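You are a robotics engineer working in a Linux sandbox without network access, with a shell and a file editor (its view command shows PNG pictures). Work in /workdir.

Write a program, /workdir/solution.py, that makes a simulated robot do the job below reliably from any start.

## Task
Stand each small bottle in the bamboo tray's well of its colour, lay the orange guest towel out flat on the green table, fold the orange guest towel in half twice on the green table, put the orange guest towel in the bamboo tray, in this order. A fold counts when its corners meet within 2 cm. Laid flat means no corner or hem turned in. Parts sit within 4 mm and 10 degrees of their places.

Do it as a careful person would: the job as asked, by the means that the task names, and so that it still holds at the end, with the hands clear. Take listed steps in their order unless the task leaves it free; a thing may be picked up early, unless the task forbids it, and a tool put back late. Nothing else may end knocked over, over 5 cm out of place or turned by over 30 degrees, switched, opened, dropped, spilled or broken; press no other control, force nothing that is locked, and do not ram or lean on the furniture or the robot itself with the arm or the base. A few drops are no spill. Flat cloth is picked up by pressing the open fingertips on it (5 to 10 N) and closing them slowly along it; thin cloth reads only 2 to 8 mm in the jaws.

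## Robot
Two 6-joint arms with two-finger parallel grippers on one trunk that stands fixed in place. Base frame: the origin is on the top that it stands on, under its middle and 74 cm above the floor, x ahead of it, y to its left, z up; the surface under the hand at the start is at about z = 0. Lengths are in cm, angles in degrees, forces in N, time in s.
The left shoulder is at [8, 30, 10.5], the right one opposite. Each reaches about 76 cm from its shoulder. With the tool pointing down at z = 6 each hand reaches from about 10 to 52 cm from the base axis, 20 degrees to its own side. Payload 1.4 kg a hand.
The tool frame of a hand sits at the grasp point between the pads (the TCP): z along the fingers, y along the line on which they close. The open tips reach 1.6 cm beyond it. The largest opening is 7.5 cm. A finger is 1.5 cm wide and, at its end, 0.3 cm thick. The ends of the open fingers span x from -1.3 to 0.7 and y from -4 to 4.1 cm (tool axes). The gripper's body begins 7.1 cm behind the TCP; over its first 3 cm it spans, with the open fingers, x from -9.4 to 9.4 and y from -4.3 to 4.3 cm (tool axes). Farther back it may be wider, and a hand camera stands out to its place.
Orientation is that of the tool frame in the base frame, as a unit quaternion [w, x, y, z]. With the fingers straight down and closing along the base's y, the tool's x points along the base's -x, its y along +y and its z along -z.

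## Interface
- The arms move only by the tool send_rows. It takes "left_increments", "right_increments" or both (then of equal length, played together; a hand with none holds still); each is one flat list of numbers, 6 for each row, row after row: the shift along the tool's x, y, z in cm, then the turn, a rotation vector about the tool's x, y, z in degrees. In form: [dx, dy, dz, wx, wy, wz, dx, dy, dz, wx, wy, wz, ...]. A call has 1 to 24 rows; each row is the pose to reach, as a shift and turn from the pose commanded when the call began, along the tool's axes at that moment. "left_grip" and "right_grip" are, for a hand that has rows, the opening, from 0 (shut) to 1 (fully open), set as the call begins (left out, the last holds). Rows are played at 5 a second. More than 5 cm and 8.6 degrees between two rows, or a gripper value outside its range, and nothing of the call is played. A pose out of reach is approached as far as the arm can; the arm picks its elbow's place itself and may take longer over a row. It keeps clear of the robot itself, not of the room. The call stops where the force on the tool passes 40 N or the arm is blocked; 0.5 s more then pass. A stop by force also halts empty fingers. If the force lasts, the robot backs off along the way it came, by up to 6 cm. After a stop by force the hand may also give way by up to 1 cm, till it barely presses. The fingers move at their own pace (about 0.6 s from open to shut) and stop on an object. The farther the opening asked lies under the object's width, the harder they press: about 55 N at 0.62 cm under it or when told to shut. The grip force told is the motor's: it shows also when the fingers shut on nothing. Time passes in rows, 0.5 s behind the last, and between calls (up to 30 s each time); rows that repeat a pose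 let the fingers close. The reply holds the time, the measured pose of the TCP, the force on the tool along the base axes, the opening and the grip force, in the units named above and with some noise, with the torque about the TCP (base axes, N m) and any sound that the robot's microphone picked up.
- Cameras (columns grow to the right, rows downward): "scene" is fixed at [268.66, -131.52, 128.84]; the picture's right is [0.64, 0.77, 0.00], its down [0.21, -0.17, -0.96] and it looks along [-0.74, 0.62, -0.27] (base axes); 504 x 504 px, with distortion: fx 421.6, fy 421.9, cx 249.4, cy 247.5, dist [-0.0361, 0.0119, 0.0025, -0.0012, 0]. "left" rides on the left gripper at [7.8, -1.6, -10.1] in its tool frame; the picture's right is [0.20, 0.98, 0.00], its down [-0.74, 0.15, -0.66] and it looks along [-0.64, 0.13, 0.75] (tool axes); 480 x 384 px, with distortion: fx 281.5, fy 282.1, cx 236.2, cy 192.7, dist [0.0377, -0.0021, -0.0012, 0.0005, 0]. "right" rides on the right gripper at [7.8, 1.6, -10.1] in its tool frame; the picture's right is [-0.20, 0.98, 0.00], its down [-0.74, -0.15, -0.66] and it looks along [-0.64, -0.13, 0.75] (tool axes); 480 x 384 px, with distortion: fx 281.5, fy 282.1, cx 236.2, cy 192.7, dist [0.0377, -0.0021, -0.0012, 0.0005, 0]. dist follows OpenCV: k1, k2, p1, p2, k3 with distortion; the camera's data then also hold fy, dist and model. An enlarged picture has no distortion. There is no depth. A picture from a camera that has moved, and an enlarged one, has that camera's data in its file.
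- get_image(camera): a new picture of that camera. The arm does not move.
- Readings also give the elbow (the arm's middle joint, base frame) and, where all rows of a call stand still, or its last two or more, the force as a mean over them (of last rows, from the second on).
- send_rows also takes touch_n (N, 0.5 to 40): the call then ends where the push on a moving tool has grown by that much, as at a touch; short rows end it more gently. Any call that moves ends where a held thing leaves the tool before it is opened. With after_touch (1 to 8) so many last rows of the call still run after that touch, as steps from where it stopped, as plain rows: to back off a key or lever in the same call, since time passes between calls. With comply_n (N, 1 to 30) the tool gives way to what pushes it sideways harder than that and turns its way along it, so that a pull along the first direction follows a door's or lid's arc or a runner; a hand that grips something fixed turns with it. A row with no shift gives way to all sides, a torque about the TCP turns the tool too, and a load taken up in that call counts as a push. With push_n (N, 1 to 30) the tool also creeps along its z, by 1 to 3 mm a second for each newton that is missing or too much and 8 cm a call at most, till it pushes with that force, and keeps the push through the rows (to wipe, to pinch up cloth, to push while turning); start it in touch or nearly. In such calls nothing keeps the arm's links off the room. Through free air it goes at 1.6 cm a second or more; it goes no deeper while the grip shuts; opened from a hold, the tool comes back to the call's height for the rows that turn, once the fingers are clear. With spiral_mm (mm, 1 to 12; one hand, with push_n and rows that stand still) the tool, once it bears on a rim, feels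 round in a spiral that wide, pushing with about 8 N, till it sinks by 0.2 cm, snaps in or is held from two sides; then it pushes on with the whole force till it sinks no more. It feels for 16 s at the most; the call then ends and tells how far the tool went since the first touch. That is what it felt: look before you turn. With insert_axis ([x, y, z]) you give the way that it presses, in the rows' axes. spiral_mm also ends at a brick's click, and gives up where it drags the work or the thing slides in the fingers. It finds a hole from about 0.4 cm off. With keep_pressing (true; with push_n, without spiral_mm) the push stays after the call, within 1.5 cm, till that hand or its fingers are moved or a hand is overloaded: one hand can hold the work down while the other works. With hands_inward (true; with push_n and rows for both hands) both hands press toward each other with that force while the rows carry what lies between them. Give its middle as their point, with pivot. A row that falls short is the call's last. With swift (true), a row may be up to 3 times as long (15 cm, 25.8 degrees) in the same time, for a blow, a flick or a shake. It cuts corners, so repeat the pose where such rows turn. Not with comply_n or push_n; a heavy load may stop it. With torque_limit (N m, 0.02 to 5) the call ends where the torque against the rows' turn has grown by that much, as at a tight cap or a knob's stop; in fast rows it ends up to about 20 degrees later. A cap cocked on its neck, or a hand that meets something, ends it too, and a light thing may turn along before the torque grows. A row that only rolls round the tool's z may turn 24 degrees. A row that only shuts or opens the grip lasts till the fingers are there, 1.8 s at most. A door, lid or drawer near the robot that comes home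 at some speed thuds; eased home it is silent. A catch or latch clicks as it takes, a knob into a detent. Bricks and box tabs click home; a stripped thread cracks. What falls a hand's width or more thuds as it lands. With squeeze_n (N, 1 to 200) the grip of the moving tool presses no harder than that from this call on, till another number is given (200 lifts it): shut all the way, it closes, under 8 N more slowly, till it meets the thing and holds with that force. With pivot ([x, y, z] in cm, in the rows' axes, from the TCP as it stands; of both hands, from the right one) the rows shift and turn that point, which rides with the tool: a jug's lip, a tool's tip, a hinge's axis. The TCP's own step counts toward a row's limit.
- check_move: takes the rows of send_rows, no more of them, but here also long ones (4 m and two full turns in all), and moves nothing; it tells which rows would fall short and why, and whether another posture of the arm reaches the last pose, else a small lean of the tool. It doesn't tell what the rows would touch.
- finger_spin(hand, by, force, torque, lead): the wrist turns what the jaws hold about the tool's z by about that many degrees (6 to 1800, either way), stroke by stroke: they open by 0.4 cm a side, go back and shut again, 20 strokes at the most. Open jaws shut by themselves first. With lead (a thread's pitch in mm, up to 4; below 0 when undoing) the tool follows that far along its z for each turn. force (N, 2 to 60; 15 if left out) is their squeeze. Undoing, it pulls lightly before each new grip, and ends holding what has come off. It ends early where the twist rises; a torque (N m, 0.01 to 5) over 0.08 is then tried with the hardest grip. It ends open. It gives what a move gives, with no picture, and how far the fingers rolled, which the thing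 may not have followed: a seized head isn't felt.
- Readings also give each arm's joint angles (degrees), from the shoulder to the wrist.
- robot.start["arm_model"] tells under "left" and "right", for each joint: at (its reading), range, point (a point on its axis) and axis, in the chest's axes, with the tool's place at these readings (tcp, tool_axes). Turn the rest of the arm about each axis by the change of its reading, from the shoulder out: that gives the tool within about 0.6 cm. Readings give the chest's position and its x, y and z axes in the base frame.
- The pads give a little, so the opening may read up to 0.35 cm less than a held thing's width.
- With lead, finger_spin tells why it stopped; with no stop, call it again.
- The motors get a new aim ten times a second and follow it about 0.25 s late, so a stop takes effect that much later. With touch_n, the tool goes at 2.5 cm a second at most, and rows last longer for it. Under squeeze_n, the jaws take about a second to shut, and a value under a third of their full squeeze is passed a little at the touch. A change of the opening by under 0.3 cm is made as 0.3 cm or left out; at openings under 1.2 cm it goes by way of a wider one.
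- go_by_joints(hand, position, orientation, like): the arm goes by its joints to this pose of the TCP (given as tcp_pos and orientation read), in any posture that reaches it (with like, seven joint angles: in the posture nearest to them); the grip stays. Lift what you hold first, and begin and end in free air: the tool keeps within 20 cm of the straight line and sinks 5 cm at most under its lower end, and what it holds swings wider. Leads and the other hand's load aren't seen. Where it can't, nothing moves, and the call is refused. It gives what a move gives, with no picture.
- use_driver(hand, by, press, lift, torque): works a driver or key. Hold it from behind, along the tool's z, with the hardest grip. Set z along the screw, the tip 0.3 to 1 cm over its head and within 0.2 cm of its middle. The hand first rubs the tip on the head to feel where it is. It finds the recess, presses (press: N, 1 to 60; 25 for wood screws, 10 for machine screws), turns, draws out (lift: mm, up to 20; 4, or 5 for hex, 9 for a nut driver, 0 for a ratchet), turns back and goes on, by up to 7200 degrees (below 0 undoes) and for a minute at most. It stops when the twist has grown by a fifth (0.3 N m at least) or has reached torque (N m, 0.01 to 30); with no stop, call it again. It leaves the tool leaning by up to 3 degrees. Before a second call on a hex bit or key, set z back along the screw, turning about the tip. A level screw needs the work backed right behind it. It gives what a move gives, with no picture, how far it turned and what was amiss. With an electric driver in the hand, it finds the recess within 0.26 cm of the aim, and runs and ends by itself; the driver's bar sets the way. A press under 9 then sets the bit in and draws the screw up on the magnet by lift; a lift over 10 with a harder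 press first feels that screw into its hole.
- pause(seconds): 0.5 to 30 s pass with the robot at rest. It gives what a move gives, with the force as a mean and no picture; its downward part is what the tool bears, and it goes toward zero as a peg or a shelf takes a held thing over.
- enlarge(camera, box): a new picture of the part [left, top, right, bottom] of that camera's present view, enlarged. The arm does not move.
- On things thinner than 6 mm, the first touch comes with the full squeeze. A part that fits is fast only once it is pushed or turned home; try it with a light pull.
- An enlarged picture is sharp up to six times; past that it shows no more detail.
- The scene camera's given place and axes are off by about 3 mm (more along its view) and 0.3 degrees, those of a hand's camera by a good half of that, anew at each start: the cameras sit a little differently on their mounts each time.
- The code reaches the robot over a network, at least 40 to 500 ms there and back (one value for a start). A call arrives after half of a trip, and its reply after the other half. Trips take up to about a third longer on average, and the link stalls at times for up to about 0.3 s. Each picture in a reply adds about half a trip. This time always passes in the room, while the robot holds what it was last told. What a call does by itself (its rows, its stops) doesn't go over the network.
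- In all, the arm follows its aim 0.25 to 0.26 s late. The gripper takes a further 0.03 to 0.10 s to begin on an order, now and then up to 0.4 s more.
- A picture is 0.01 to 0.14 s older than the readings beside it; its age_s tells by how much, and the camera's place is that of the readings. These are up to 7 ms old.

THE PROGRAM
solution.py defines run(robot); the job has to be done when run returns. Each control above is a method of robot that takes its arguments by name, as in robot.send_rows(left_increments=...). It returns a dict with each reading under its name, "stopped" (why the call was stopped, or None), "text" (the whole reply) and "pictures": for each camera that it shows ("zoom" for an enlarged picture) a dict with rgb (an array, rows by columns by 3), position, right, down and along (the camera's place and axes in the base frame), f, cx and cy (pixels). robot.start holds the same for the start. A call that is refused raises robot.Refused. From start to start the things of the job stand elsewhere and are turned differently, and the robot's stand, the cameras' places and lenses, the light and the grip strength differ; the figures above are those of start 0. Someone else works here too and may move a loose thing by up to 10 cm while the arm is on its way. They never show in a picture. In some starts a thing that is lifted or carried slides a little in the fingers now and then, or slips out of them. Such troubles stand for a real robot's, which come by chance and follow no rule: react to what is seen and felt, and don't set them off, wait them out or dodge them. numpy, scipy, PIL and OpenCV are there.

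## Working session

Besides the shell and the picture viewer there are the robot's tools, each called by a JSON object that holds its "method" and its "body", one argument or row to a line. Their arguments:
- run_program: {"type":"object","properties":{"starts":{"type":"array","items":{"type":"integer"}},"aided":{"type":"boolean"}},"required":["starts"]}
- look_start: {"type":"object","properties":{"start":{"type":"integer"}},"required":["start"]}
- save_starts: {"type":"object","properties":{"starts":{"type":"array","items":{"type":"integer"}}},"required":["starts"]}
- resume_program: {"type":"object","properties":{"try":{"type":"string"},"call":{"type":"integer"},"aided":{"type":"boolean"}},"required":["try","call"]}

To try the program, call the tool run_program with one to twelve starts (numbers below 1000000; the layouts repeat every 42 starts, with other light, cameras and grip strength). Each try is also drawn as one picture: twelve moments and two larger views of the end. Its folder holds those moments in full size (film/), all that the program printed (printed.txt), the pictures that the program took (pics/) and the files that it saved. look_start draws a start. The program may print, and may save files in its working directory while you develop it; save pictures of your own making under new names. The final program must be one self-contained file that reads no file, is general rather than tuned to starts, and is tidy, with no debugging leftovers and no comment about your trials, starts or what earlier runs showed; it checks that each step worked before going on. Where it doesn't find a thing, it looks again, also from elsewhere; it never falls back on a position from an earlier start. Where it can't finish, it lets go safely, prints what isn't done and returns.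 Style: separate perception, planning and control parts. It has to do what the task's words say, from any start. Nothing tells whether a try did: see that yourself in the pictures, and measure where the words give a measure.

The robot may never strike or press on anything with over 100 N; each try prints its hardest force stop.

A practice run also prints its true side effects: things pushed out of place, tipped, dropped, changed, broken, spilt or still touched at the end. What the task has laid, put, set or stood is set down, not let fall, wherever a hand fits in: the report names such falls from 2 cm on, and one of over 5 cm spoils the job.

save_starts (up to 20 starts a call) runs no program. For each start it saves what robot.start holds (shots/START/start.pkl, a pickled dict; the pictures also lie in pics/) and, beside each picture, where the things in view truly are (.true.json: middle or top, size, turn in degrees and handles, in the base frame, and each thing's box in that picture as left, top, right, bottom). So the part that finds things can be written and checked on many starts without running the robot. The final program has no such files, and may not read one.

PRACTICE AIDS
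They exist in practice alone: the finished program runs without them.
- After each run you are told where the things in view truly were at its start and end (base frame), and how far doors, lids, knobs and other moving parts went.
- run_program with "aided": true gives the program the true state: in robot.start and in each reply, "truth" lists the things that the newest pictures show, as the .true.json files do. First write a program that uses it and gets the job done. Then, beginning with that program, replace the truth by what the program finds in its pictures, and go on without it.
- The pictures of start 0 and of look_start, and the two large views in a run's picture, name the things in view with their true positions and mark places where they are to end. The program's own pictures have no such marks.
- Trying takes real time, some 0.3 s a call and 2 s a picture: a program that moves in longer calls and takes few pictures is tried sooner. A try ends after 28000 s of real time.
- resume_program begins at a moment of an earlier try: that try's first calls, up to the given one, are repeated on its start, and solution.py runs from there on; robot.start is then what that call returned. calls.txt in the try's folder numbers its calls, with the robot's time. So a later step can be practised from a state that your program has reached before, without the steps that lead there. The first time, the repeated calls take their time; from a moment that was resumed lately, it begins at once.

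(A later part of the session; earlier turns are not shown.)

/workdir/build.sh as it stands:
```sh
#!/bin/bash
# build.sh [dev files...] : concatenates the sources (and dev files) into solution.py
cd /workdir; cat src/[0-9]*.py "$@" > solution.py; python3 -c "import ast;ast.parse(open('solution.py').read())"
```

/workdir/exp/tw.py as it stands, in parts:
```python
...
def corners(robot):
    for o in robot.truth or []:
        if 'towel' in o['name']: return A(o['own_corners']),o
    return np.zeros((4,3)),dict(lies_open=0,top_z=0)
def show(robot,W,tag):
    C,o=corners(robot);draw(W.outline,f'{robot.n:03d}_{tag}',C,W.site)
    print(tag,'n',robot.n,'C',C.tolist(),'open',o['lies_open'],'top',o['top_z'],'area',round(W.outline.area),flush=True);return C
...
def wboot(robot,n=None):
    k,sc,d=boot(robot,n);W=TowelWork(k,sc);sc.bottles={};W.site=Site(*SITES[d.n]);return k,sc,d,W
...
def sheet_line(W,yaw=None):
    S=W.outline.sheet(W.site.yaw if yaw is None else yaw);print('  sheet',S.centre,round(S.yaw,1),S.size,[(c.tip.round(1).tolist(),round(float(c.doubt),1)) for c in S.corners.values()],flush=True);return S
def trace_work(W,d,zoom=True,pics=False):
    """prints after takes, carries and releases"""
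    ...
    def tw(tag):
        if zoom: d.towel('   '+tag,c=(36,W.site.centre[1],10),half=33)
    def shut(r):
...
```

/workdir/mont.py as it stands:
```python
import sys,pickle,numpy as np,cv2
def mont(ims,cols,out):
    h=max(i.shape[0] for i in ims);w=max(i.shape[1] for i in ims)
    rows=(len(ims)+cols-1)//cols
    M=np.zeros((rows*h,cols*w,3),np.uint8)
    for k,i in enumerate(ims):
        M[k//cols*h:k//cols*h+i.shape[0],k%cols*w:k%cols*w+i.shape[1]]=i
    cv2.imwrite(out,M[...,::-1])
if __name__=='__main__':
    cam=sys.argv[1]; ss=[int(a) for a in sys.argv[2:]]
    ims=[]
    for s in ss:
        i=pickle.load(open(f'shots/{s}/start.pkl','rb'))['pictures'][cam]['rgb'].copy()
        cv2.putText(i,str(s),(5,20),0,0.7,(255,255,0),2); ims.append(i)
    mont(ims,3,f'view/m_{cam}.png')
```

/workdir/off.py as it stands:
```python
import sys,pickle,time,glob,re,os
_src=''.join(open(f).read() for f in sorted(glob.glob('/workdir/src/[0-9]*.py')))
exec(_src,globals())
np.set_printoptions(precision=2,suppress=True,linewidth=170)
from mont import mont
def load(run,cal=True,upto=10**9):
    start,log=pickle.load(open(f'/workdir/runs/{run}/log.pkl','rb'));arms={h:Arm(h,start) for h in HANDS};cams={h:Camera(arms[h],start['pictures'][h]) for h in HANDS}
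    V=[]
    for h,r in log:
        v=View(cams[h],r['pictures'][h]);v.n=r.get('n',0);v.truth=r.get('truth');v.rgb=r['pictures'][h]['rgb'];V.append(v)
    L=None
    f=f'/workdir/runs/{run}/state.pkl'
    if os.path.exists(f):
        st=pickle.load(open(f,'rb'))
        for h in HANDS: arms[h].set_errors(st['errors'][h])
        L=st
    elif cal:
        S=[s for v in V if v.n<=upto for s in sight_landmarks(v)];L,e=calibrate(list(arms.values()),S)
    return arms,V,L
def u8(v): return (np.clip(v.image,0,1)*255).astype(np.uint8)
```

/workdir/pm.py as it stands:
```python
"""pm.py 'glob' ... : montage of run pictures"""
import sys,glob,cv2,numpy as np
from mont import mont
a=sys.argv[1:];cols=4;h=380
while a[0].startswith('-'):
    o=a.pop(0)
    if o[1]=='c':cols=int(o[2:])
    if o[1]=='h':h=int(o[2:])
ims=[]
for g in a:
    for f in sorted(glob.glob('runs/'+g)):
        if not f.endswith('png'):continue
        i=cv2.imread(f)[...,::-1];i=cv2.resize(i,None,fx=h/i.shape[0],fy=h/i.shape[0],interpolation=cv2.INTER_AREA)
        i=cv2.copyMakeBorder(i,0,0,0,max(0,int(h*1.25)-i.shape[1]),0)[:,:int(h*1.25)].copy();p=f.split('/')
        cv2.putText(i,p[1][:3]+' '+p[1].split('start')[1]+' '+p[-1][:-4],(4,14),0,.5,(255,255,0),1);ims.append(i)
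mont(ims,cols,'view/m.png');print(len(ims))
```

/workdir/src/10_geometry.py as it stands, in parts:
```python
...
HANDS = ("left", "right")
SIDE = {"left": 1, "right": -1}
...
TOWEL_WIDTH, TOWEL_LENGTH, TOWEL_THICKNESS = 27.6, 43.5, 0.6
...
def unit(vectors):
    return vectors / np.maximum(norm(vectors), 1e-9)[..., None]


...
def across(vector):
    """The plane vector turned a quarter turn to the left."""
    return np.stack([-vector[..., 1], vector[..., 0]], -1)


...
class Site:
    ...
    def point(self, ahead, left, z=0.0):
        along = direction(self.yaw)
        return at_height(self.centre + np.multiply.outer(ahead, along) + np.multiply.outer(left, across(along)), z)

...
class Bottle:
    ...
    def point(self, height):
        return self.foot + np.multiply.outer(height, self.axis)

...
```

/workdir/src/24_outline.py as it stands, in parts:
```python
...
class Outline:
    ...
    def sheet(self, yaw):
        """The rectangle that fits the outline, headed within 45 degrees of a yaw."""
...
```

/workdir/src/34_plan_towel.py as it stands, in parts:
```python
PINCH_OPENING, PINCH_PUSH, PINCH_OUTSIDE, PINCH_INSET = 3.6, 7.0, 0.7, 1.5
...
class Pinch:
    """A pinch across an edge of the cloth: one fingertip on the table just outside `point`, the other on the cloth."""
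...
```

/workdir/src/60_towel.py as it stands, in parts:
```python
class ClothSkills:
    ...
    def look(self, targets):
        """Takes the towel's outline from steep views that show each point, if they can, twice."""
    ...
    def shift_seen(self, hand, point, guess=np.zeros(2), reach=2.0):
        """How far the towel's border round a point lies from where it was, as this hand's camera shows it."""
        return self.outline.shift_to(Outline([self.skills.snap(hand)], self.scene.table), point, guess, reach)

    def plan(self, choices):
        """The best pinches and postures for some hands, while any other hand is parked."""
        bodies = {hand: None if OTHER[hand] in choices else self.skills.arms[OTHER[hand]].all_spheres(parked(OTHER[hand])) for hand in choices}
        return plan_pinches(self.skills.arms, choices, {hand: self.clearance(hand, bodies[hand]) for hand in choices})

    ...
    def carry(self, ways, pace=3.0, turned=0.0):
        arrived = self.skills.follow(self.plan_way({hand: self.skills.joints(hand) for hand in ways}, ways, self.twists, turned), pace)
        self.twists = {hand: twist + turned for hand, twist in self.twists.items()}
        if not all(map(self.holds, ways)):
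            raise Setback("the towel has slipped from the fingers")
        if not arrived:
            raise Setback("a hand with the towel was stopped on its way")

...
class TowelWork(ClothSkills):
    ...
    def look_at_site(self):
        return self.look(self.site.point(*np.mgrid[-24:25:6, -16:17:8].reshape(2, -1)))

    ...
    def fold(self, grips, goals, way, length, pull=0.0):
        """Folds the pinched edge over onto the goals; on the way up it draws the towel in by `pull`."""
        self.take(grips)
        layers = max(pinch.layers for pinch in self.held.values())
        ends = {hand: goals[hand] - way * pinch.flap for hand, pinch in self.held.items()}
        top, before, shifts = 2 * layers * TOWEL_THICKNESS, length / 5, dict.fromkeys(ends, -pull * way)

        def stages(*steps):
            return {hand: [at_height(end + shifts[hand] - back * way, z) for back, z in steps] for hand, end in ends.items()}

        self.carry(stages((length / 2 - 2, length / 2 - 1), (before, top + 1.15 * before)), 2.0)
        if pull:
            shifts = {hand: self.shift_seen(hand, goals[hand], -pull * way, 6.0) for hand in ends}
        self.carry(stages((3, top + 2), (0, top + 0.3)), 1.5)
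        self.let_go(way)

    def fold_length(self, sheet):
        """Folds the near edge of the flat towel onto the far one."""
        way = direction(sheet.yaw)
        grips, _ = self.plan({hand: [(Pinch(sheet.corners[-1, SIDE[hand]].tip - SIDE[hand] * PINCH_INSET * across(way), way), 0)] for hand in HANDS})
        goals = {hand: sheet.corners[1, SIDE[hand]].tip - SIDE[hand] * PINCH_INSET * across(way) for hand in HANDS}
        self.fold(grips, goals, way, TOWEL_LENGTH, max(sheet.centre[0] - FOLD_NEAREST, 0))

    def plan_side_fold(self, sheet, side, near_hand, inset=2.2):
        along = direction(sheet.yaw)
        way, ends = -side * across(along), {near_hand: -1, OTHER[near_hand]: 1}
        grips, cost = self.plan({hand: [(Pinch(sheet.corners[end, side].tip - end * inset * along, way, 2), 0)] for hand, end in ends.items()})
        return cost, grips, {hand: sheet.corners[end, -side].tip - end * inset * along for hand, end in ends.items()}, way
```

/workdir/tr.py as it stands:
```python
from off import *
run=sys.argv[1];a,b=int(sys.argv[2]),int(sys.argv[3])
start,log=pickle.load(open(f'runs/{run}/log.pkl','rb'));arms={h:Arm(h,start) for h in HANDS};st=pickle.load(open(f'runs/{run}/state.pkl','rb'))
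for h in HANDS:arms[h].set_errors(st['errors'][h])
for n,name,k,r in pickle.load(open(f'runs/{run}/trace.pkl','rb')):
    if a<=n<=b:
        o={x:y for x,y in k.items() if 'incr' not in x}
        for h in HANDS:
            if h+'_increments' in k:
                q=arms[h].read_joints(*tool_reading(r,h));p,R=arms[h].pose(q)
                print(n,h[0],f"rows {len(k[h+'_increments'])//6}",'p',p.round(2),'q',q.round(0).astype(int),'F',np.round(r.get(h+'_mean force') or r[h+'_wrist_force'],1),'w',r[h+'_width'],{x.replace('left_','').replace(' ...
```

{"method": "resume_program", "body": {
  "try": "030_start1",
  "call": 186,
  "aided": true
}}

```text
start 1: the program ran to its end; ended at 432 s after 67 calls; force stops 0; side effects: guest towel is still touched; picture: runs/031_start1/film.png
truly, at the start (base frame, cm): bamboo tray middle [37.5, 28.3, 1.3], turned 102.0 degrees; small hand cream bottle middle [42.3, -31.2, 4.3], turned 75.0 degrees; small bath foam bottle middle [49.6, -39.6, 4.3], turned 75.0 degrees; small shower gel bottle middle [48.3, -32.8, 4.3], turned 75.0 degrees; small sun lotion bottle middle [37.7, -36.3, 4.3], turned 75.0 degrees; small pillow mist bottle middle [43.7, -38.0, 4.3], turned 75.0 degrees; orange guest towel middle [40.5, -7.4, 2.0], its own corners [[37.7, -16.3, 0.3], [45.3, -4.3, 0.3], [49.2, 0.9, 2.8], [32.4, -15.0, 0.3]], 27% lying open; green table top [28.0, -5.0, 0.0], turned 90.0 degrees; bamboo tray top [40.2, 28.8, 0.6], turned 102.0 degrees; small grey tray middle [44.5, -35.0, 0.7], turned 75.0 degrees
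truly, at the end (base frame, cm): bamboo tray middle [37.5, 28.3, 1.3], turned 102.0 degrees; small hand cream bottle middle [42.3, -31.2, 4.3], turned 75.0 degrees; small bath foam bottle middle [49.6, -39.6, 4.3], turned 75.0 degrees; small shower gel bottle middle [48.3, -32.8, 4.3], turned 75.0 degrees; small sun lotion bottle middle [37.7, -36.3, 4.3], turned 75.0 degrees; small pillow mist bottle middle [43.7, -38.0, 4.3], turned 75.0 degrees; orange guest towel middle [35.7, 0.3, 2.4], its own corners [[33.3, -13.6, 12.4], [53.9, -11.6, 0.3], [49.9, 15.7, 0.3], [29.9, 12.4, 10.7]], 64% lying open; green table top [28.0, -5.0, 0.0], turned 90.0 degrees; bamboo tray top [40.2, 28.8, 0.6], turned 102.0 degrees; small grey tray middle [44.5, -35.0, 0.7], turned 75.0 degrees
a n 12 C [[12.1, -16.8, 0.6], [48.3, -15.9, 0.3], [46.9, 11.7, 0.5], [11.3, 9.9, 0.3]] open 0.91 top 1.4 area 1103
  sheet [31.06 -2.37] 2.8 [39.82 27.91] [([50.2, 12.8], 1.4), ([51.7, -15.6], 1.6), ([10.6, 10.3], 0.9), ([11.8, -17.1], 0.9)]
  shift [ 0.7 -0.5]
  shift [0. 0.]
  shut 20 l [12.9  8.1  0.7] w0.31 r [ 13.2 -15.9   0.6] w0.48
  carry 24 l [47.2  9.7 42.6] w0.29 r [ 48.8 -12.7  42.4] w0.44
    TOWEL [[47.8, -13.7, 42.5], [48.5, -15.2, 1.5], [45.2, 11.9, 1.9], [46.9, 10.3, 42.0]] top 44.1 open 0.12 edges [41.03 27.3  40.17 24.02]
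  T 22.5 -1.6  carry 27 l [47.4 10.6 42.8] w0.29 r [ 48.7 -13.4  42.9] w0.44
    TOWEL [[47.7, -14.4, 43.0], [46.7, -15.5, 2.1], [44.3, 11.2, 2.2], [47.0, 11.1, 42.1]] top 44.2 open 0.09 edges [40.93 26.81 39.99 25.53]
  T 24.1 0.6  carry 30 l [47.3 11.1 43.3] w0.29 r [ 48.6 -13.9  43.1] w0.44
    TOWEL [[47.6, -14.9, 43.2], [46.5, -15.5, 2.3], [44.8, 11.6, 2.6], [47.0, 11.6, 42.6]] top 44.7 open 0.07 edges [40.92 27.15 40.06 26.51]
  T 25.1 1.1  carry 33 l [47.2 11.5 43. ] w0.29 r [ 48.6 -14.2  43.1] w0.44
    TOWEL [[47.6, -15.1, 43.2], [46.9, -16.0, 2.3], [45.4, 11.0, 2.2], [46.9, 11.8, 42.2]] top 44.4 open 0.07 edges [40.92 27.04 40.04 26.93]
  T 25.7 7.5  carry 36 l [58.9 12.  43. ] w0.29 r [ 60.3 -13.5  42.9] w0.42
    TOWEL [[59.2, -14.5, 43.0], [60.7, -15.4, 2.4], [58.1, 11.7, 2.2], [58.6, 12.3, 42.3]] top 44.4 open 0.08 edges [40.64 27.23 40.11 26.82]
  carry 40 l [15.5  9.4  1.3] w0.29 r [ 16.8 -15.6   1.3] w0.44
    TOWEL [[17.2, -16.4, 2.1], [59.0, -12.1, 0.3], [55.3, 15.4, 0.3], [15.5, 10.7, 1.1]] top 2.3 open 0.98 edges [42.06 27.75 40.08 27.17]
   open TOWEL [[15.6, -16.4, 1.1], [59.0, -12.1, 0.3], [55.3, 15.4, 0.3], [12.9, 10.6, 0.3]] top 1.1 open 1.0 edges [43.62 27.75 42.67 27.15]
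flat n 53 C [[15.6, -16.4, 1.1], [59.0, -12.1, 0.3], [55.3, 15.4, 0.3], [12.9, 10.6, 0.3]] open 1.0 top 1.1 area 1223
  sheet [35.19 -0.37] 6.7 [43.38 27.95] [([55.1, 16.0], 1.1), ([58.4, -11.7], 2.4), ([12.0, 11.1], 1.2), ([15.3, -16.8], 0.9)]
  shift [ 0.6 -0.6]
  shift [-0.2  0.1]
  shut 61 l [14.6  9.4  0.5] w0.26 r [ 16.8 -15.4   0.5] w0.29
  carry 65 l [30.4 11.7 10.9] w0.26 r [ 33.4 -13.1  11.1] w0.26
    TOWEL [[33.3, -13.6, 12.4], [53.9, -11.6, 0.3], [49.9, 15.7, 0.3], [29.9, 12.4, 10.7]] top 12.6 open 0.64 edges [23.97 27.59 22.78 26.28]
  shift None
FAILED 67 Setback('the towel is not where it was') ['run:2077', 'fold_length:1919', 'fold:1910', 'g:2058', 'shift_seen:1754', 'shift_to:841']
```

```bash
cd /workdir; ls runs/031_start1/pics | grep png | tr '\n' ' '; python3 pm.py -c4 -h300 '031_start1/pics/o_*.png' '031_start1/pics/2[2-9]*.png'
```

```text
223_right.png 228_right.png 231_right.png 235_right.png 239_left.png 240_right.png 246_left.png 247_right.png 250_zoom.png 253_zoom.png 256_zoom.png 260_zoom.png 263_zoom.png 267_zoom.png 270_zoom.png 276_right.png 279_right.png 284_left.png 285_right.png 290_left.png 291_right.png 294_zoom.png 295_left.png o_012_a.png o_053_flat.png 25
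```

View /workdir/view/m.png

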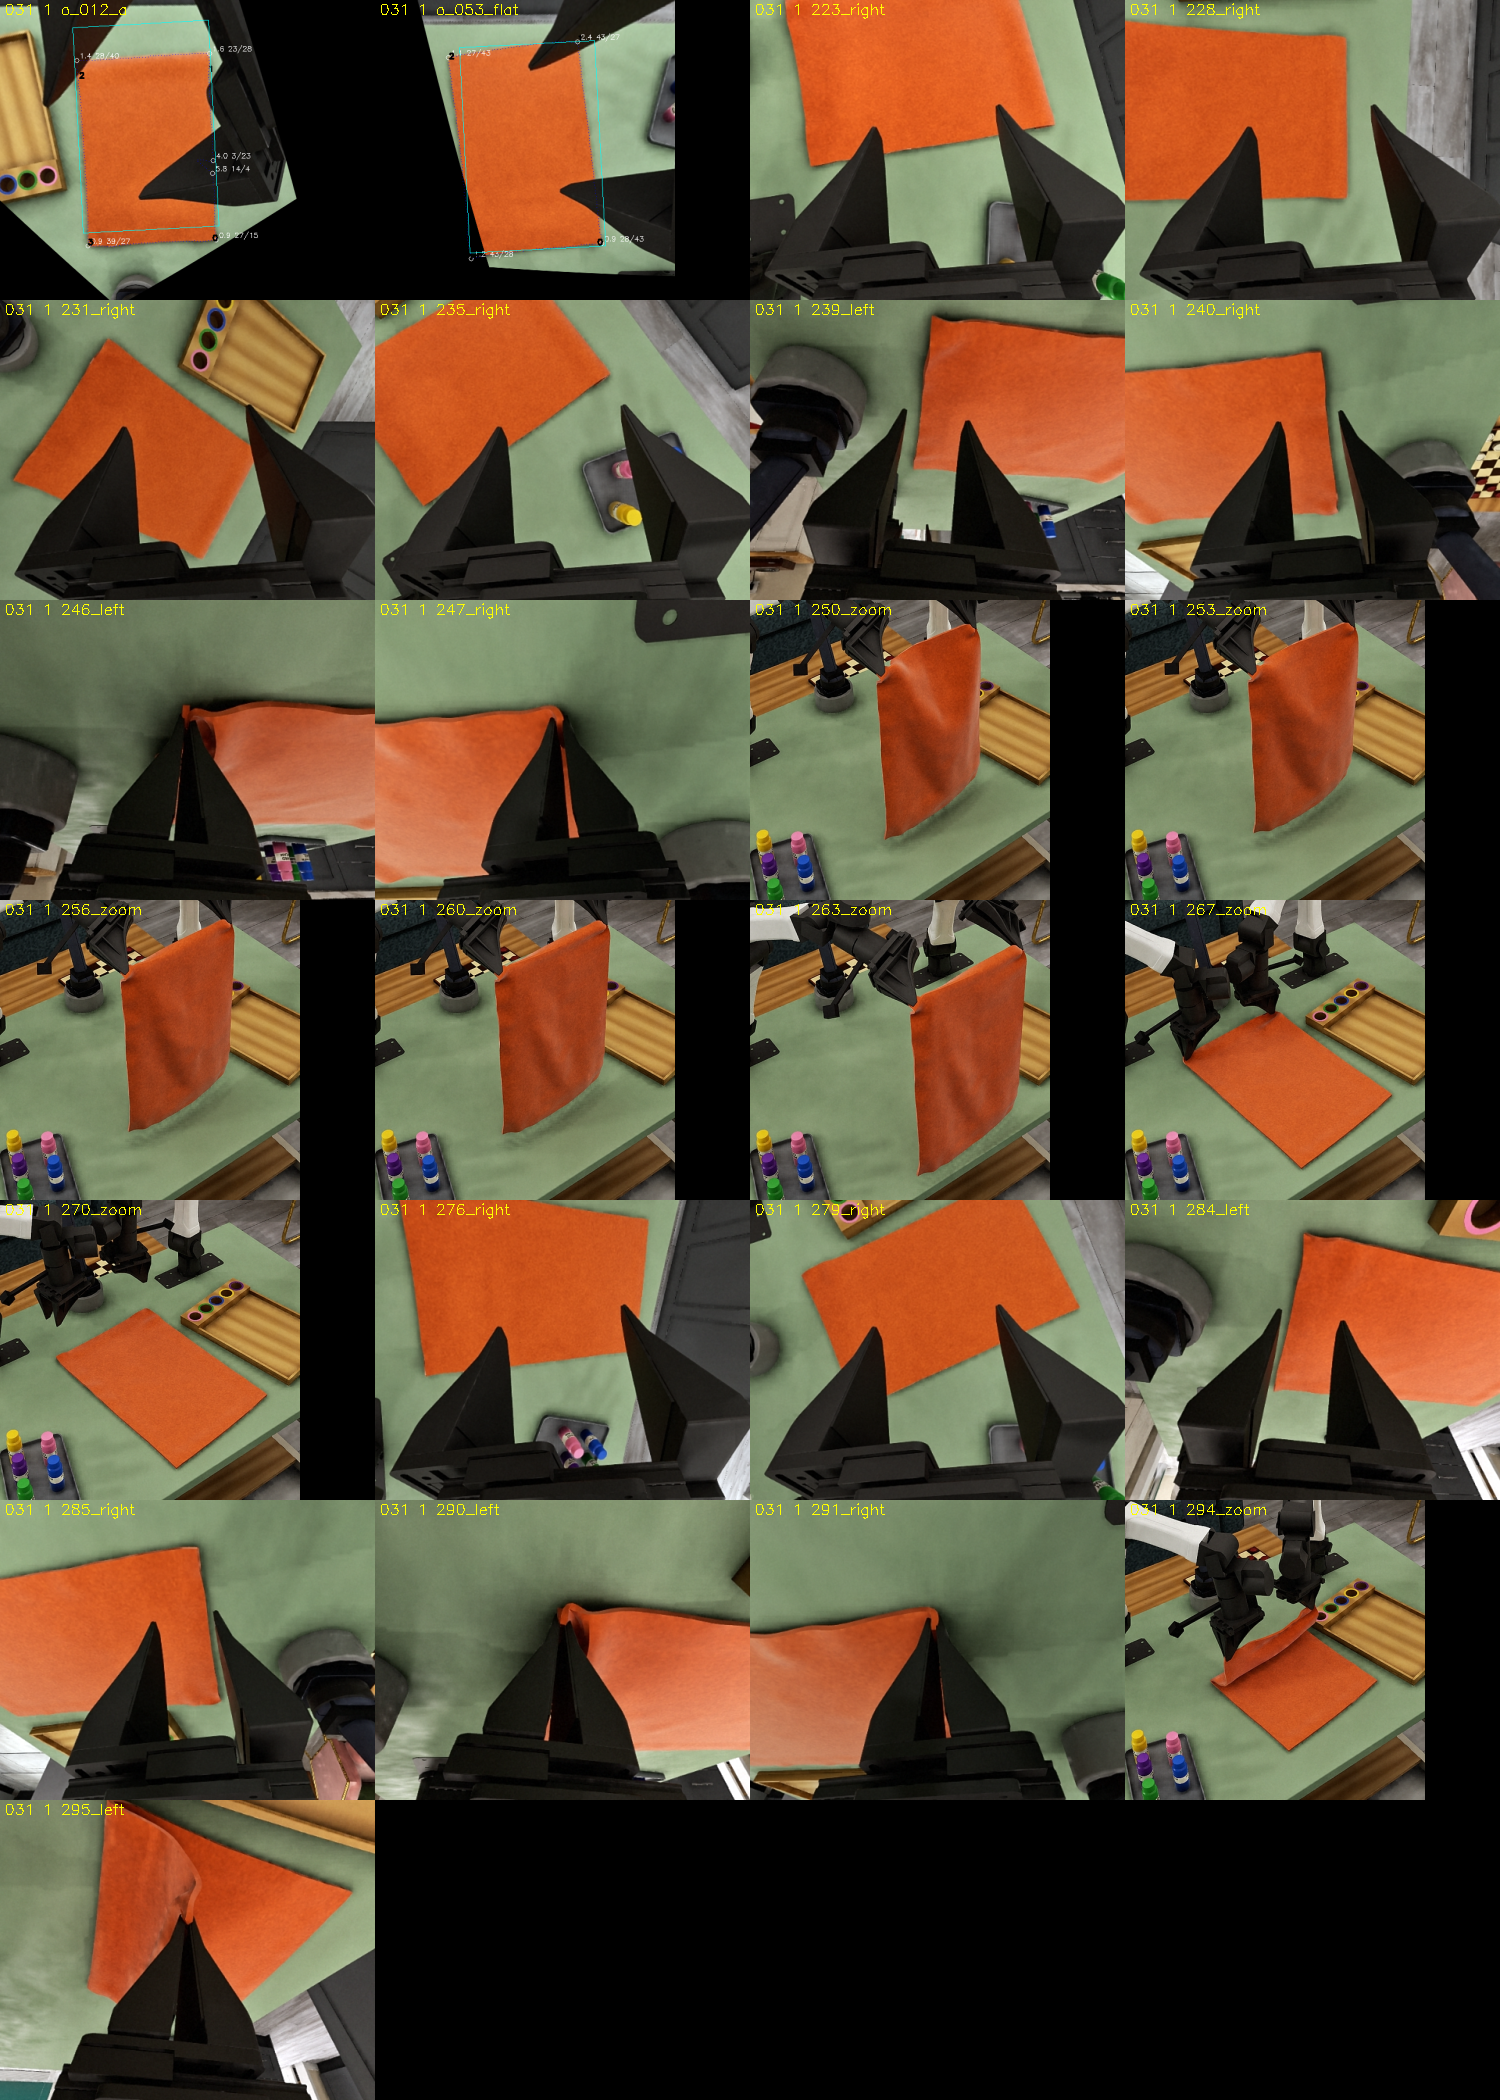

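```bash
cd /workdir && tail -22 runs/031_start1/calls.txt | tr '\n' ';'; python3 - <<'E'
p='src/60_towel.py';s=open(p).read()
s=s.replace('''        self.carry(stages((length / 2 - 2, length / 2 - 1), (before, top + 1.15 * before)), 2.0)
        if pull:
            shifts = {hand: self.shift_seen(hand, goals[hand], -pull * way, 6.0) for hand in ends}
''','''        peak = [(length / 2 - 1.5, 0.69 * length)] if pull else []
        self.carry(stages(*peak, (length / 2 - 2, length / 2 - 2), (before, top + 1.15 * before)), 2.0)
        shifts = {hand: self.shift_seen(hand, goals[hand], -pull * way, 6.0 if pull else 2.5) for hand in ends}
''')
open(p,'w').write(s)
E
cat > exp/e13.py <<'E'
@guarded
def run(robot):
    k,sc,d,W=wboot(robot,1);trace_work(W,d,pics=False)
    o=W.look_at_site();show(robot,W,'flat');S=sheet_line(W)
    W.fold_length(S)
    o=W.look(W.site.point(*np.mgrid[-18:13:6,-16:17:8].reshape(2,-1)));show(robot,W,'fold1');S=sheet_line(W);print(corners(robot)[1])
    P=[W.plan_side_fold(S,sd,h) for sd in (1,-1) for h in HANDS];print([p[0] for p in P])
    cost,grips,goals,way=min(P,key=lambda p:p[0]);print(grips);trace_work(W,d,zoom=False,pics=True)
    W.fold(grips,goals,way,TOWEL_WIDTH)
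    o=W.look(W.site.point(*np.mgrid[-18:13:6,-16:17:8].reshape(2,-1)));show(robot,W,'fold2');S=sheet_line(W);print(corners(robot)[1])
E
./build.sh exp/common.py exp/tw.py exp/e13.py
```

```text
232 397.3 s send_rows;233 400.7 s send_rows;234 401.5 s send_rows;235 401.6 s get_image;236 403.9 s send_rows;237 404.6 s send_rows;238 404.7 s get_image;239 408.4 s send_rows;240 412.6 s send_rows;241 417.4 s send_rows;242 417.5 s get_image;243 417.7 s get_image;244 419.9 s send_rows;245 421.1 s send_rows;246 423.3 s send_rows;247 425.1 s send_rows;248 425.1 s get_image;249 425.3 s get_image;250 426.7 s send_rows;251 431.4 s send_rows;252 431.5 s enlarge;253 431.6 s get_image;
```

{"method": "resume_program", "body": {
  "try": "031_start1",
  "call": 239,
  "aided": true
}}

```text
start 1: the program ran to its end; ended at 485 s after 42 calls; force stops 0; side effects: none; picture: runs/032_start1/film.png
truly, at the start (base frame, cm): bamboo tray middle [37.5, 28.3, 1.3], turned 102.0 degrees; small hand cream bottle middle [42.3, -31.2, 4.3], turned 75.0 degrees; small bath foam bottle middle [49.6, -39.6, 4.3], turned 75.0 degrees; small shower gel bottle middle [48.3, -32.8, 4.3], turned 75.0 degrees; small sun lotion bottle middle [37.7, -36.3, 4.3], turned 75.0 degrees; small pillow mist bottle middle [43.7, -38.0, 4.3], turned 75.0 degrees; orange guest towel middle [40.5, -7.4, 2.0], its own corners [[37.7, -16.3, 0.3], [45.3, -4.3, 0.3], [49.2, 0.9, 2.8], [32.4, -15.0, 0.3]], 27% lying open; green table top [28.0, -5.0, 0.0], turned 90.0 degrees; bamboo tray top [40.2, 28.8, 0.6], turned 102.0 degrees; small grey tray middle [44.5, -35.0, 0.7], turned 75.0 degrees
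truly, at the end (base frame, cm): bamboo tray middle [37.5, 28.3, 1.3], turned 102.0 degrees; small hand cream bottle middle [42.3, -31.2, 4.3], turned 75.0 degrees; small bath foam bottle middle [49.6, -39.6, 4.3], turned 75.0 degrees; small shower gel bottle middle [48.3, -32.8, 4.3], turned 75.0 degrees; small sun lotion bottle middle [37.7, -36.3, 4.3], turned 75.0 degrees; small pillow mist bottle middle [43.7, -38.0, 4.3], turned 75.0 degrees; orange guest towel middle [32.2, -0.7, 0.7], its own corners [[44.7, -12.3, 1.2], [44.2, -13.1, 0.3], [39.9, 14.1, 0.3], [39.6, 13.0, 2.9]], 49% lying open; green table top [28.0, -5.0, 0.0], turned 90.0 degrees; bamboo tray top [40.2, 28.8, 0.6], turned 102.0 degrees
flat n 12 C [[15.6, -16.4, 1.1], [59.0, -12.1, 0.3], [55.3, 15.4, 0.3], [12.9, 10.6, 0.3]] open 1.0 top 1.1 area 1212
  sheet [35.22 -0.29] 7.0 [43.16 27.62] [([54.7, 16.1], 0.7), ([58.5, -11.4], 0.6), ([12.3, 10.7], 1.0), ([15.3, -16.6], 0.6)]
  shift [ 0.5 -0.3]
  shift [-0.1  0. ]
  shut 20 l [14.6  9.3  0.5] w0.33 r [ 16.7 -15.2   0.5] w0.33
  carry 23 l [30.4 11.4 11.4] w0.31 r [ 34.  -12.8  11.5] w0.26
    TOWEL [[33.9, -13.1, 12.5], [44.2, -13.3, 0.3], [39.6, 13.8, 0.3], [30.1, 11.7, 11.2]] top 12.6 open 0.51 edges [15.97 27.49 14.61 25.12]
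  shift [-14.72  -1.94]
  shift [-14.72  -2.04]
  carry 27 l [38.4 12.5  1.3] w0.31 r [ 41.6 -12.    1.4] w0.26
    TOWEL [[41.8, -12.1, 2.6], [44.3, -13.2, 0.3], [39.9, 14.0, 0.3], [38.3, 12.8, 1.3]] top 2.6 open 0.49 edges [ 3.57 27.55  2.24 25.18]
   open TOWEL [[44.7, -12.3, 1.2], [44.2, -13.1, 0.3], [39.9, 14.1, 0.3], [39.6, 13.0, 2.9]] top 2.9 open 0.49 edges [ 1.3  27.54  2.84 25.86]
fold1 n 40 C [[44.7, -12.3, 1.2], [44.2, -13.1, 0.3], [39.9, 14.1, 0.3], [39.6, 13.0, 2.9]] open 0.49 top 2.9 area 609
  sheet [31.97 -0.15] 7.5 [20.97 28.33] [([40.1, 14.5], 1.5), ([44.7, -12.5], 1.7), ([19.8, 13.2], 5.6), ([23.3, -15.9], 1.6)]
{'name': 'orange guest towel', 'centre': [32.2, -0.7, 0.7], 'corners': [[39.9, 14.1, 0.3], [20.3, 11.5, 0.3], [24.1, -15.8, 2.1], [44.2, -13.1, 0.3]], 'top_z': 2.9, 'own_corners': [[44.7, -12.3, 1.2], [44.2, -13.1, 0.3], [39.9, 14.1, 0.3], [39.6, 13.0, 2.9]], 'lies_open': 0.49}
[np.float64(70.94540340550236), np.float64(33.52650784632419), np.float64(33.84144061347183), inf]
{'right': (Pinch(point=array([21.96, 13.51]), inward=array([ 0.13, -0.99]), layers=2), array([ 76.79,  39.63,  78.33,  56.02, -37.41, -62.69])), 'left': (Pinch(point=array([37.87, 14.23]), inward=array([ 0.13, -0.99]), layers=2), array([-22.3 ,  31.01,  90.42,  58.28,  -5.17,  31.44]))}
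FAILED 42 Setback('the left arm was stopped on its way') ['run:2078', 'fold:1900', 'take:1774', 'approach:1769', 'travel:1330']
```

```bash
cd /workdir; ls runs/032_start1/pics | grep png | tr '\n' ' '; python3 pm.py -c4 -h280 '032_start1/pics/o_*fold*.png' '032_start1/pics/30[3-9]*.png' '032_start1/pics/3[1-9]*.png'; python3 tr.py 032_start1 39 43
```

```text
287_right.png 290_right.png 293_right.png 298_left.png 299_right.png 308_zoom.png 309_left.png 310_right.png 312_zoom.png 315_zoom.png 320_right.png 323_right.png o_012_flat.png o_040_fold1.png 8
40 r rows 15 p [ 27.73 -40.92  18.83] q [-26  -5  95  80   1   0] F [ 0.  -0.4 -0.6] w 7.46 {'grip': 1.0} 
41 r rows 17 p [20.76 12.08 12.74] q [ 77  38  54  81 -37 -63] F [-0.8 -4.6 -1.5] w 4.07 {'grip': 0.55} 
42 l rows 10 p [38.34 19.65 14.84] q [-13  22  73  82  -4  25] F [-0.6 -0.2 -0.8] w 4.09 {'grip': 0.55} 
```

View /workdir/view/m.png

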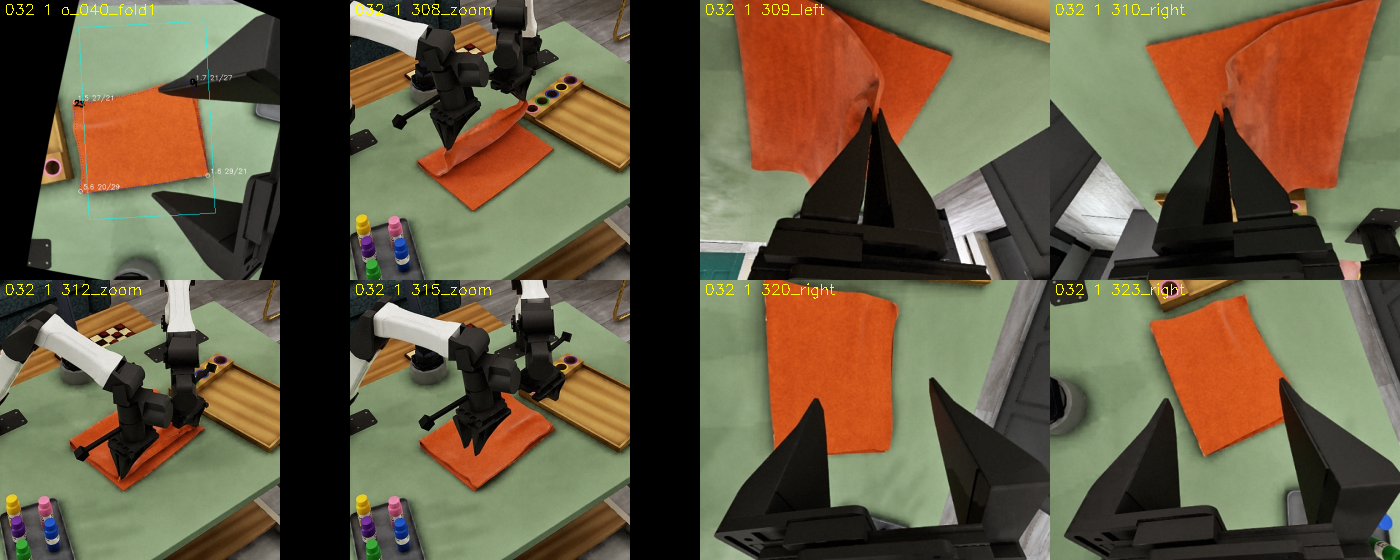

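```bash
cd /workdir && python3 - <<'E'
p='src/60_towel.py';s=open(p).read()
s=s.replace('''        self.carry(stages(*peak, (length / 2 - 2, length / 2 - 2), (before, top + 1.15 * before)), 2.0)''','''        self.carry(stages(*peak, (length / 2 - 0.5, length / 2 - 7), (before, top + 1.1 * before)), 2.0)''')
s=s.replace("stages((3, top + 2), (0, top + 0.3))","stages((2.5, top + 3), (0, top + 0.3))")
s=s.replace("goals = {hand: sheet.corners[1, SIDE[hand]].tip - SIDE[hand] * PINCH_INSET * across(way)","goals = {hand: sheet.corners[1, SIDE[hand]].tip - SIDE[hand] * (PINCH_INSET - 0.35) * across(way)")
s+='''
    def plan_one_hand_fold(self, sheet, side, hand, share=0.5):
        start, goal = (share * sheet.corners[1, edge].tip + (1 - share) * sheet.corners[-1, edge].tip for edge in (side, -side))
        way = unit(goal - start)
        grips, cost = self.plan({hand: [(Pinch(start, way, 2), 0)]})
        return cost, grips, {hand: goal}, way
'''
open(p,'w').write(s)
E
cat > exp/e13.py <<'E'
@guarded
def run(robot):
    k,sc,d,W=wboot(robot,1);trace_work(W,d,pics=False)
    o=W.look_at_site();S=sheet_line(W)
    W.fold_length(S)
    o=W.look(W.site.point(*np.mgrid[-18:13:6,-16:17:8].reshape(2,-1)));show(robot,W,'fold1');S=sheet_line(W)
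    cost,grips,goals,way=W.plan_one_hand_fold(S,-1,'right',0.55);print(cost,grips);trace_work(W,d,zoom=False,pics=True)
    W.fold(grips,goals,way,TOWEL_WIDTH)
    o=W.look(W.site.point(*np.mgrid[-18:13:6,-4:17:5].reshape(2,-1)));show(robot,W,'fold2');S=sheet_line(W);print(corners(robot)[1]['corners'])
E
sed -i "s/d.towel('   '+tag,c=(36,W.site.centre\[1\],10),half=33)/d.towel('   '+tag,c=(34,W.site.centre[1],6),half=24)/" exp/tw.py
./build.sh exp/common.py exp/tw.py exp/e13.py
```

```text
(no output)
```

{"method": "resume_program", "body": {
  "try": "031_start1",
  "call": 239,
  "aided": true
}}

```text
start 1: the program ran to its end; ended at 518 s after 64 calls; force stops 0; side effects: none; picture: runs/033_start1/film.png
truly, at the start (base frame, cm): bamboo tray middle [37.5, 28.3, 1.3], turned 102.0 degrees; small hand cream bottle middle [42.3, -31.2, 4.3], turned 75.0 degrees; small bath foam bottle middle [49.6, -39.6, 4.3], turned 75.0 degrees; small shower gel bottle middle [48.3, -32.8, 4.3], turned 75.0 degrees; small sun lotion bottle middle [37.7, -36.3, 4.3], turned 75.0 degrees; small pillow mist bottle middle [43.7, -38.0, 4.3], turned 75.0 degrees; orange guest towel middle [40.5, -7.4, 2.0], its own corners [[37.7, -16.3, 0.3], [45.3, -4.3, 0.3], [49.2, 0.9, 2.8], [32.4, -15.0, 0.3]], 27% lying open; green table top [28.0, -5.0, 0.0], turned 90.0 degrees; bamboo tray top [40.2, 28.8, 0.6], turned 102.0 degrees; small grey tray middle [44.5, -35.0, 0.7], turned 75.0 degrees
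truly, at the end (base frame, cm): bamboo tray middle [37.5, 28.3, 1.3], turned 102.0 degrees; small hand cream bottle middle [42.3, -31.2, 4.3], turned 75.0 degrees; small bath foam bottle middle [49.6, -39.6, 4.3], turned 75.0 degrees; small shower gel bottle middle [48.3, -32.8, 4.3], turned 75.0 degrees; small sun lotion bottle middle [37.7, -36.3, 4.3], turned 75.0 degrees; small pillow mist bottle middle [43.7, -38.0, 4.3], turned 75.0 degrees; orange guest towel middle [30.4, 6.2, 1.3], its own corners [[39.6, 15.0, 0.8], [39.7, 13.2, 2.6], [39.4, 12.7, 0.3], [40.4, 12.8, 1.2]], 28% lying open; green table top [28.0, -5.0, 0.0], turned 90.0 degrees; bamboo tray top [40.2, 28.8, 0.6], turned 102.0 degrees; small grey tray middle [44.5, -35.0, 0.7], turned 75.0 degrees
  sheet [35.15 -0.25] 6.9 [43.2  27.57] [([54.7, 16.0], 0.9), ([58.5, -11.4], 1.0), ([12.3, 10.8], 0.8), ([15.1, -16.5], 0.8)]
  shift [ 0.7 -0.3]
  shift [-0.1  0. ]
  shut 20 l [14.7  9.4  0.5] w0.33 r [ 16.5 -14.9   0.6] w0.24
  carry 23 l [30.6 11.7 10.8] w0.31 r [ 34.2 -13.2  10.8] w0.24
    TOWEL [[34.3, -13.9, 12.0], [42.9, -12.9, 0.3], [38.7, 14.2, 0.3], [30.3, 11.9, 10.6]] top 12.3 open 0.51 edges [14.56 27.42 13.49 26.15]
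  shift [-15.94  -1.3 ]
  shift [-15.94  -1.9 ]
  carry 27 l [37.2 13.2  1.4] w0.33 r [ 40.2 -12.1   1.4] w0.24
    TOWEL [[40.6, -12.7, 2.8], [42.9, -12.9, 0.3], [38.5, 14.4, 0.3], [37.0, 13.5, 1.3]] top 3.0 open 0.5 edges [ 3.4  27.65  2.01 26.49]
   open TOWEL [[42.6, -12.5, 1.2], [42.9, -12.9, 0.3], [38.6, 14.5, 0.3], [38.5, 13.7, 2.9]] top 2.9 open 0.51 edges [ 1.03 27.74  2.72 26.57]
fold1 n 40 C [[42.6, -12.5, 1.2], [42.9, -12.9, 0.3], [38.6, 14.5, 0.3], [38.5, 13.7, 2.9]] open 0.51 top 2.9 area 622
  sheet [30.03  0.29] 6.0 [21.55 29.1 ] [([38.8, 15.4], 2.1), ([42.7, -12.8], 2.0), ([17.9, 14.1], 2.2), ([20.7, -15.5], 0.9)]
0.9424033181096819 {'right': (Pinch(point=array([ 32.78, -14.03]), inward=array([-0.12,  0.99]), layers=2), array([ 27.11,  24.04, 100.97,  56.77,   3.21, -18.85]))}
  shift [ 0.2 -0.1]
  shift [ 0.2 -0.1]
  shut 46 r [ 32.3 -12.    0.4] w0.51
  shut 46 r [ 32.3 -12.    0.4] w0.51
  carry 49 r [30.2  6.5  8.3] w0.46
    TOWEL [[37.5, 3.1, 10.3], [35.6, 0.6, 6.1], [39.4, 12.7, 0.3], [39.1, 12.0, 2.9]] top 11.0 open 0.25 edges [ 5.24 13.95  2.71 11.68]
  shift [ 0.7 -1.6]
  shift [ 0.7 -1.6]
  carry 52 r [30.2 10.6  2.7] w0.46
    TOWEL [[38.8, 9.4, 6.0], [34.9, 4.0, 3.6], [39.4, 12.7, 0.3], [39.2, 12.0, 2.9]] top 6.0 open 0.24 edges [ 7.08 10.34  2.7   4.07]
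   open TOWEL [[39.6, 15.0, 0.8], [39.7, 13.2, 2.6], [39.4, 12.7, 0.3], [40.4, 12.8, 1.2]] top 4.1 open 0.28 edges [2.55 2.37 1.35 2.37]
fold2 n 64 C [[39.6, 15.0, 0.8], [39.7, 13.2, 2.6], [39.4, 12.7, 0.3], [40.4, 12.8, 1.2]] open 0.28 top 4.1 area 348
  sheet [29.91  6.54] 4.7 [21.25 15.04] [([39.6, 15.4], 2.2), ([41.4, -0.4], 0.7), ([19.1, 12.7], 3.7), ([19.5, -1.5], 1.9)]
[[39.6, 15.0, 0.8], [19.4, 11.0, 1.9], [19.9, -0.7, 0.3], [41.3, 0.1, 1.9]]
```

```bash
cd /workdir; ls runs/033_start1/pics | grep png | tr '\n' ' '; python3 pm.py -c4 -h330 '033_start1/pics/31[0-9]_zoom.png' '033_start1/pics/3[2-9]*.png'
```

```text
288_right.png 291_right.png 294_right.png 299_left.png 300_right.png 309_zoom.png 310_left.png 311_right.png 313_zoom.png 316_zoom.png 321_right.png 325_right.png 328_right.png 333_right.png 336_zoom.png 337_right.png 339_zoom.png 343_zoom.png 347_left.png 350_left.png o_040_fold1.png o_064_fold2.png 12
```

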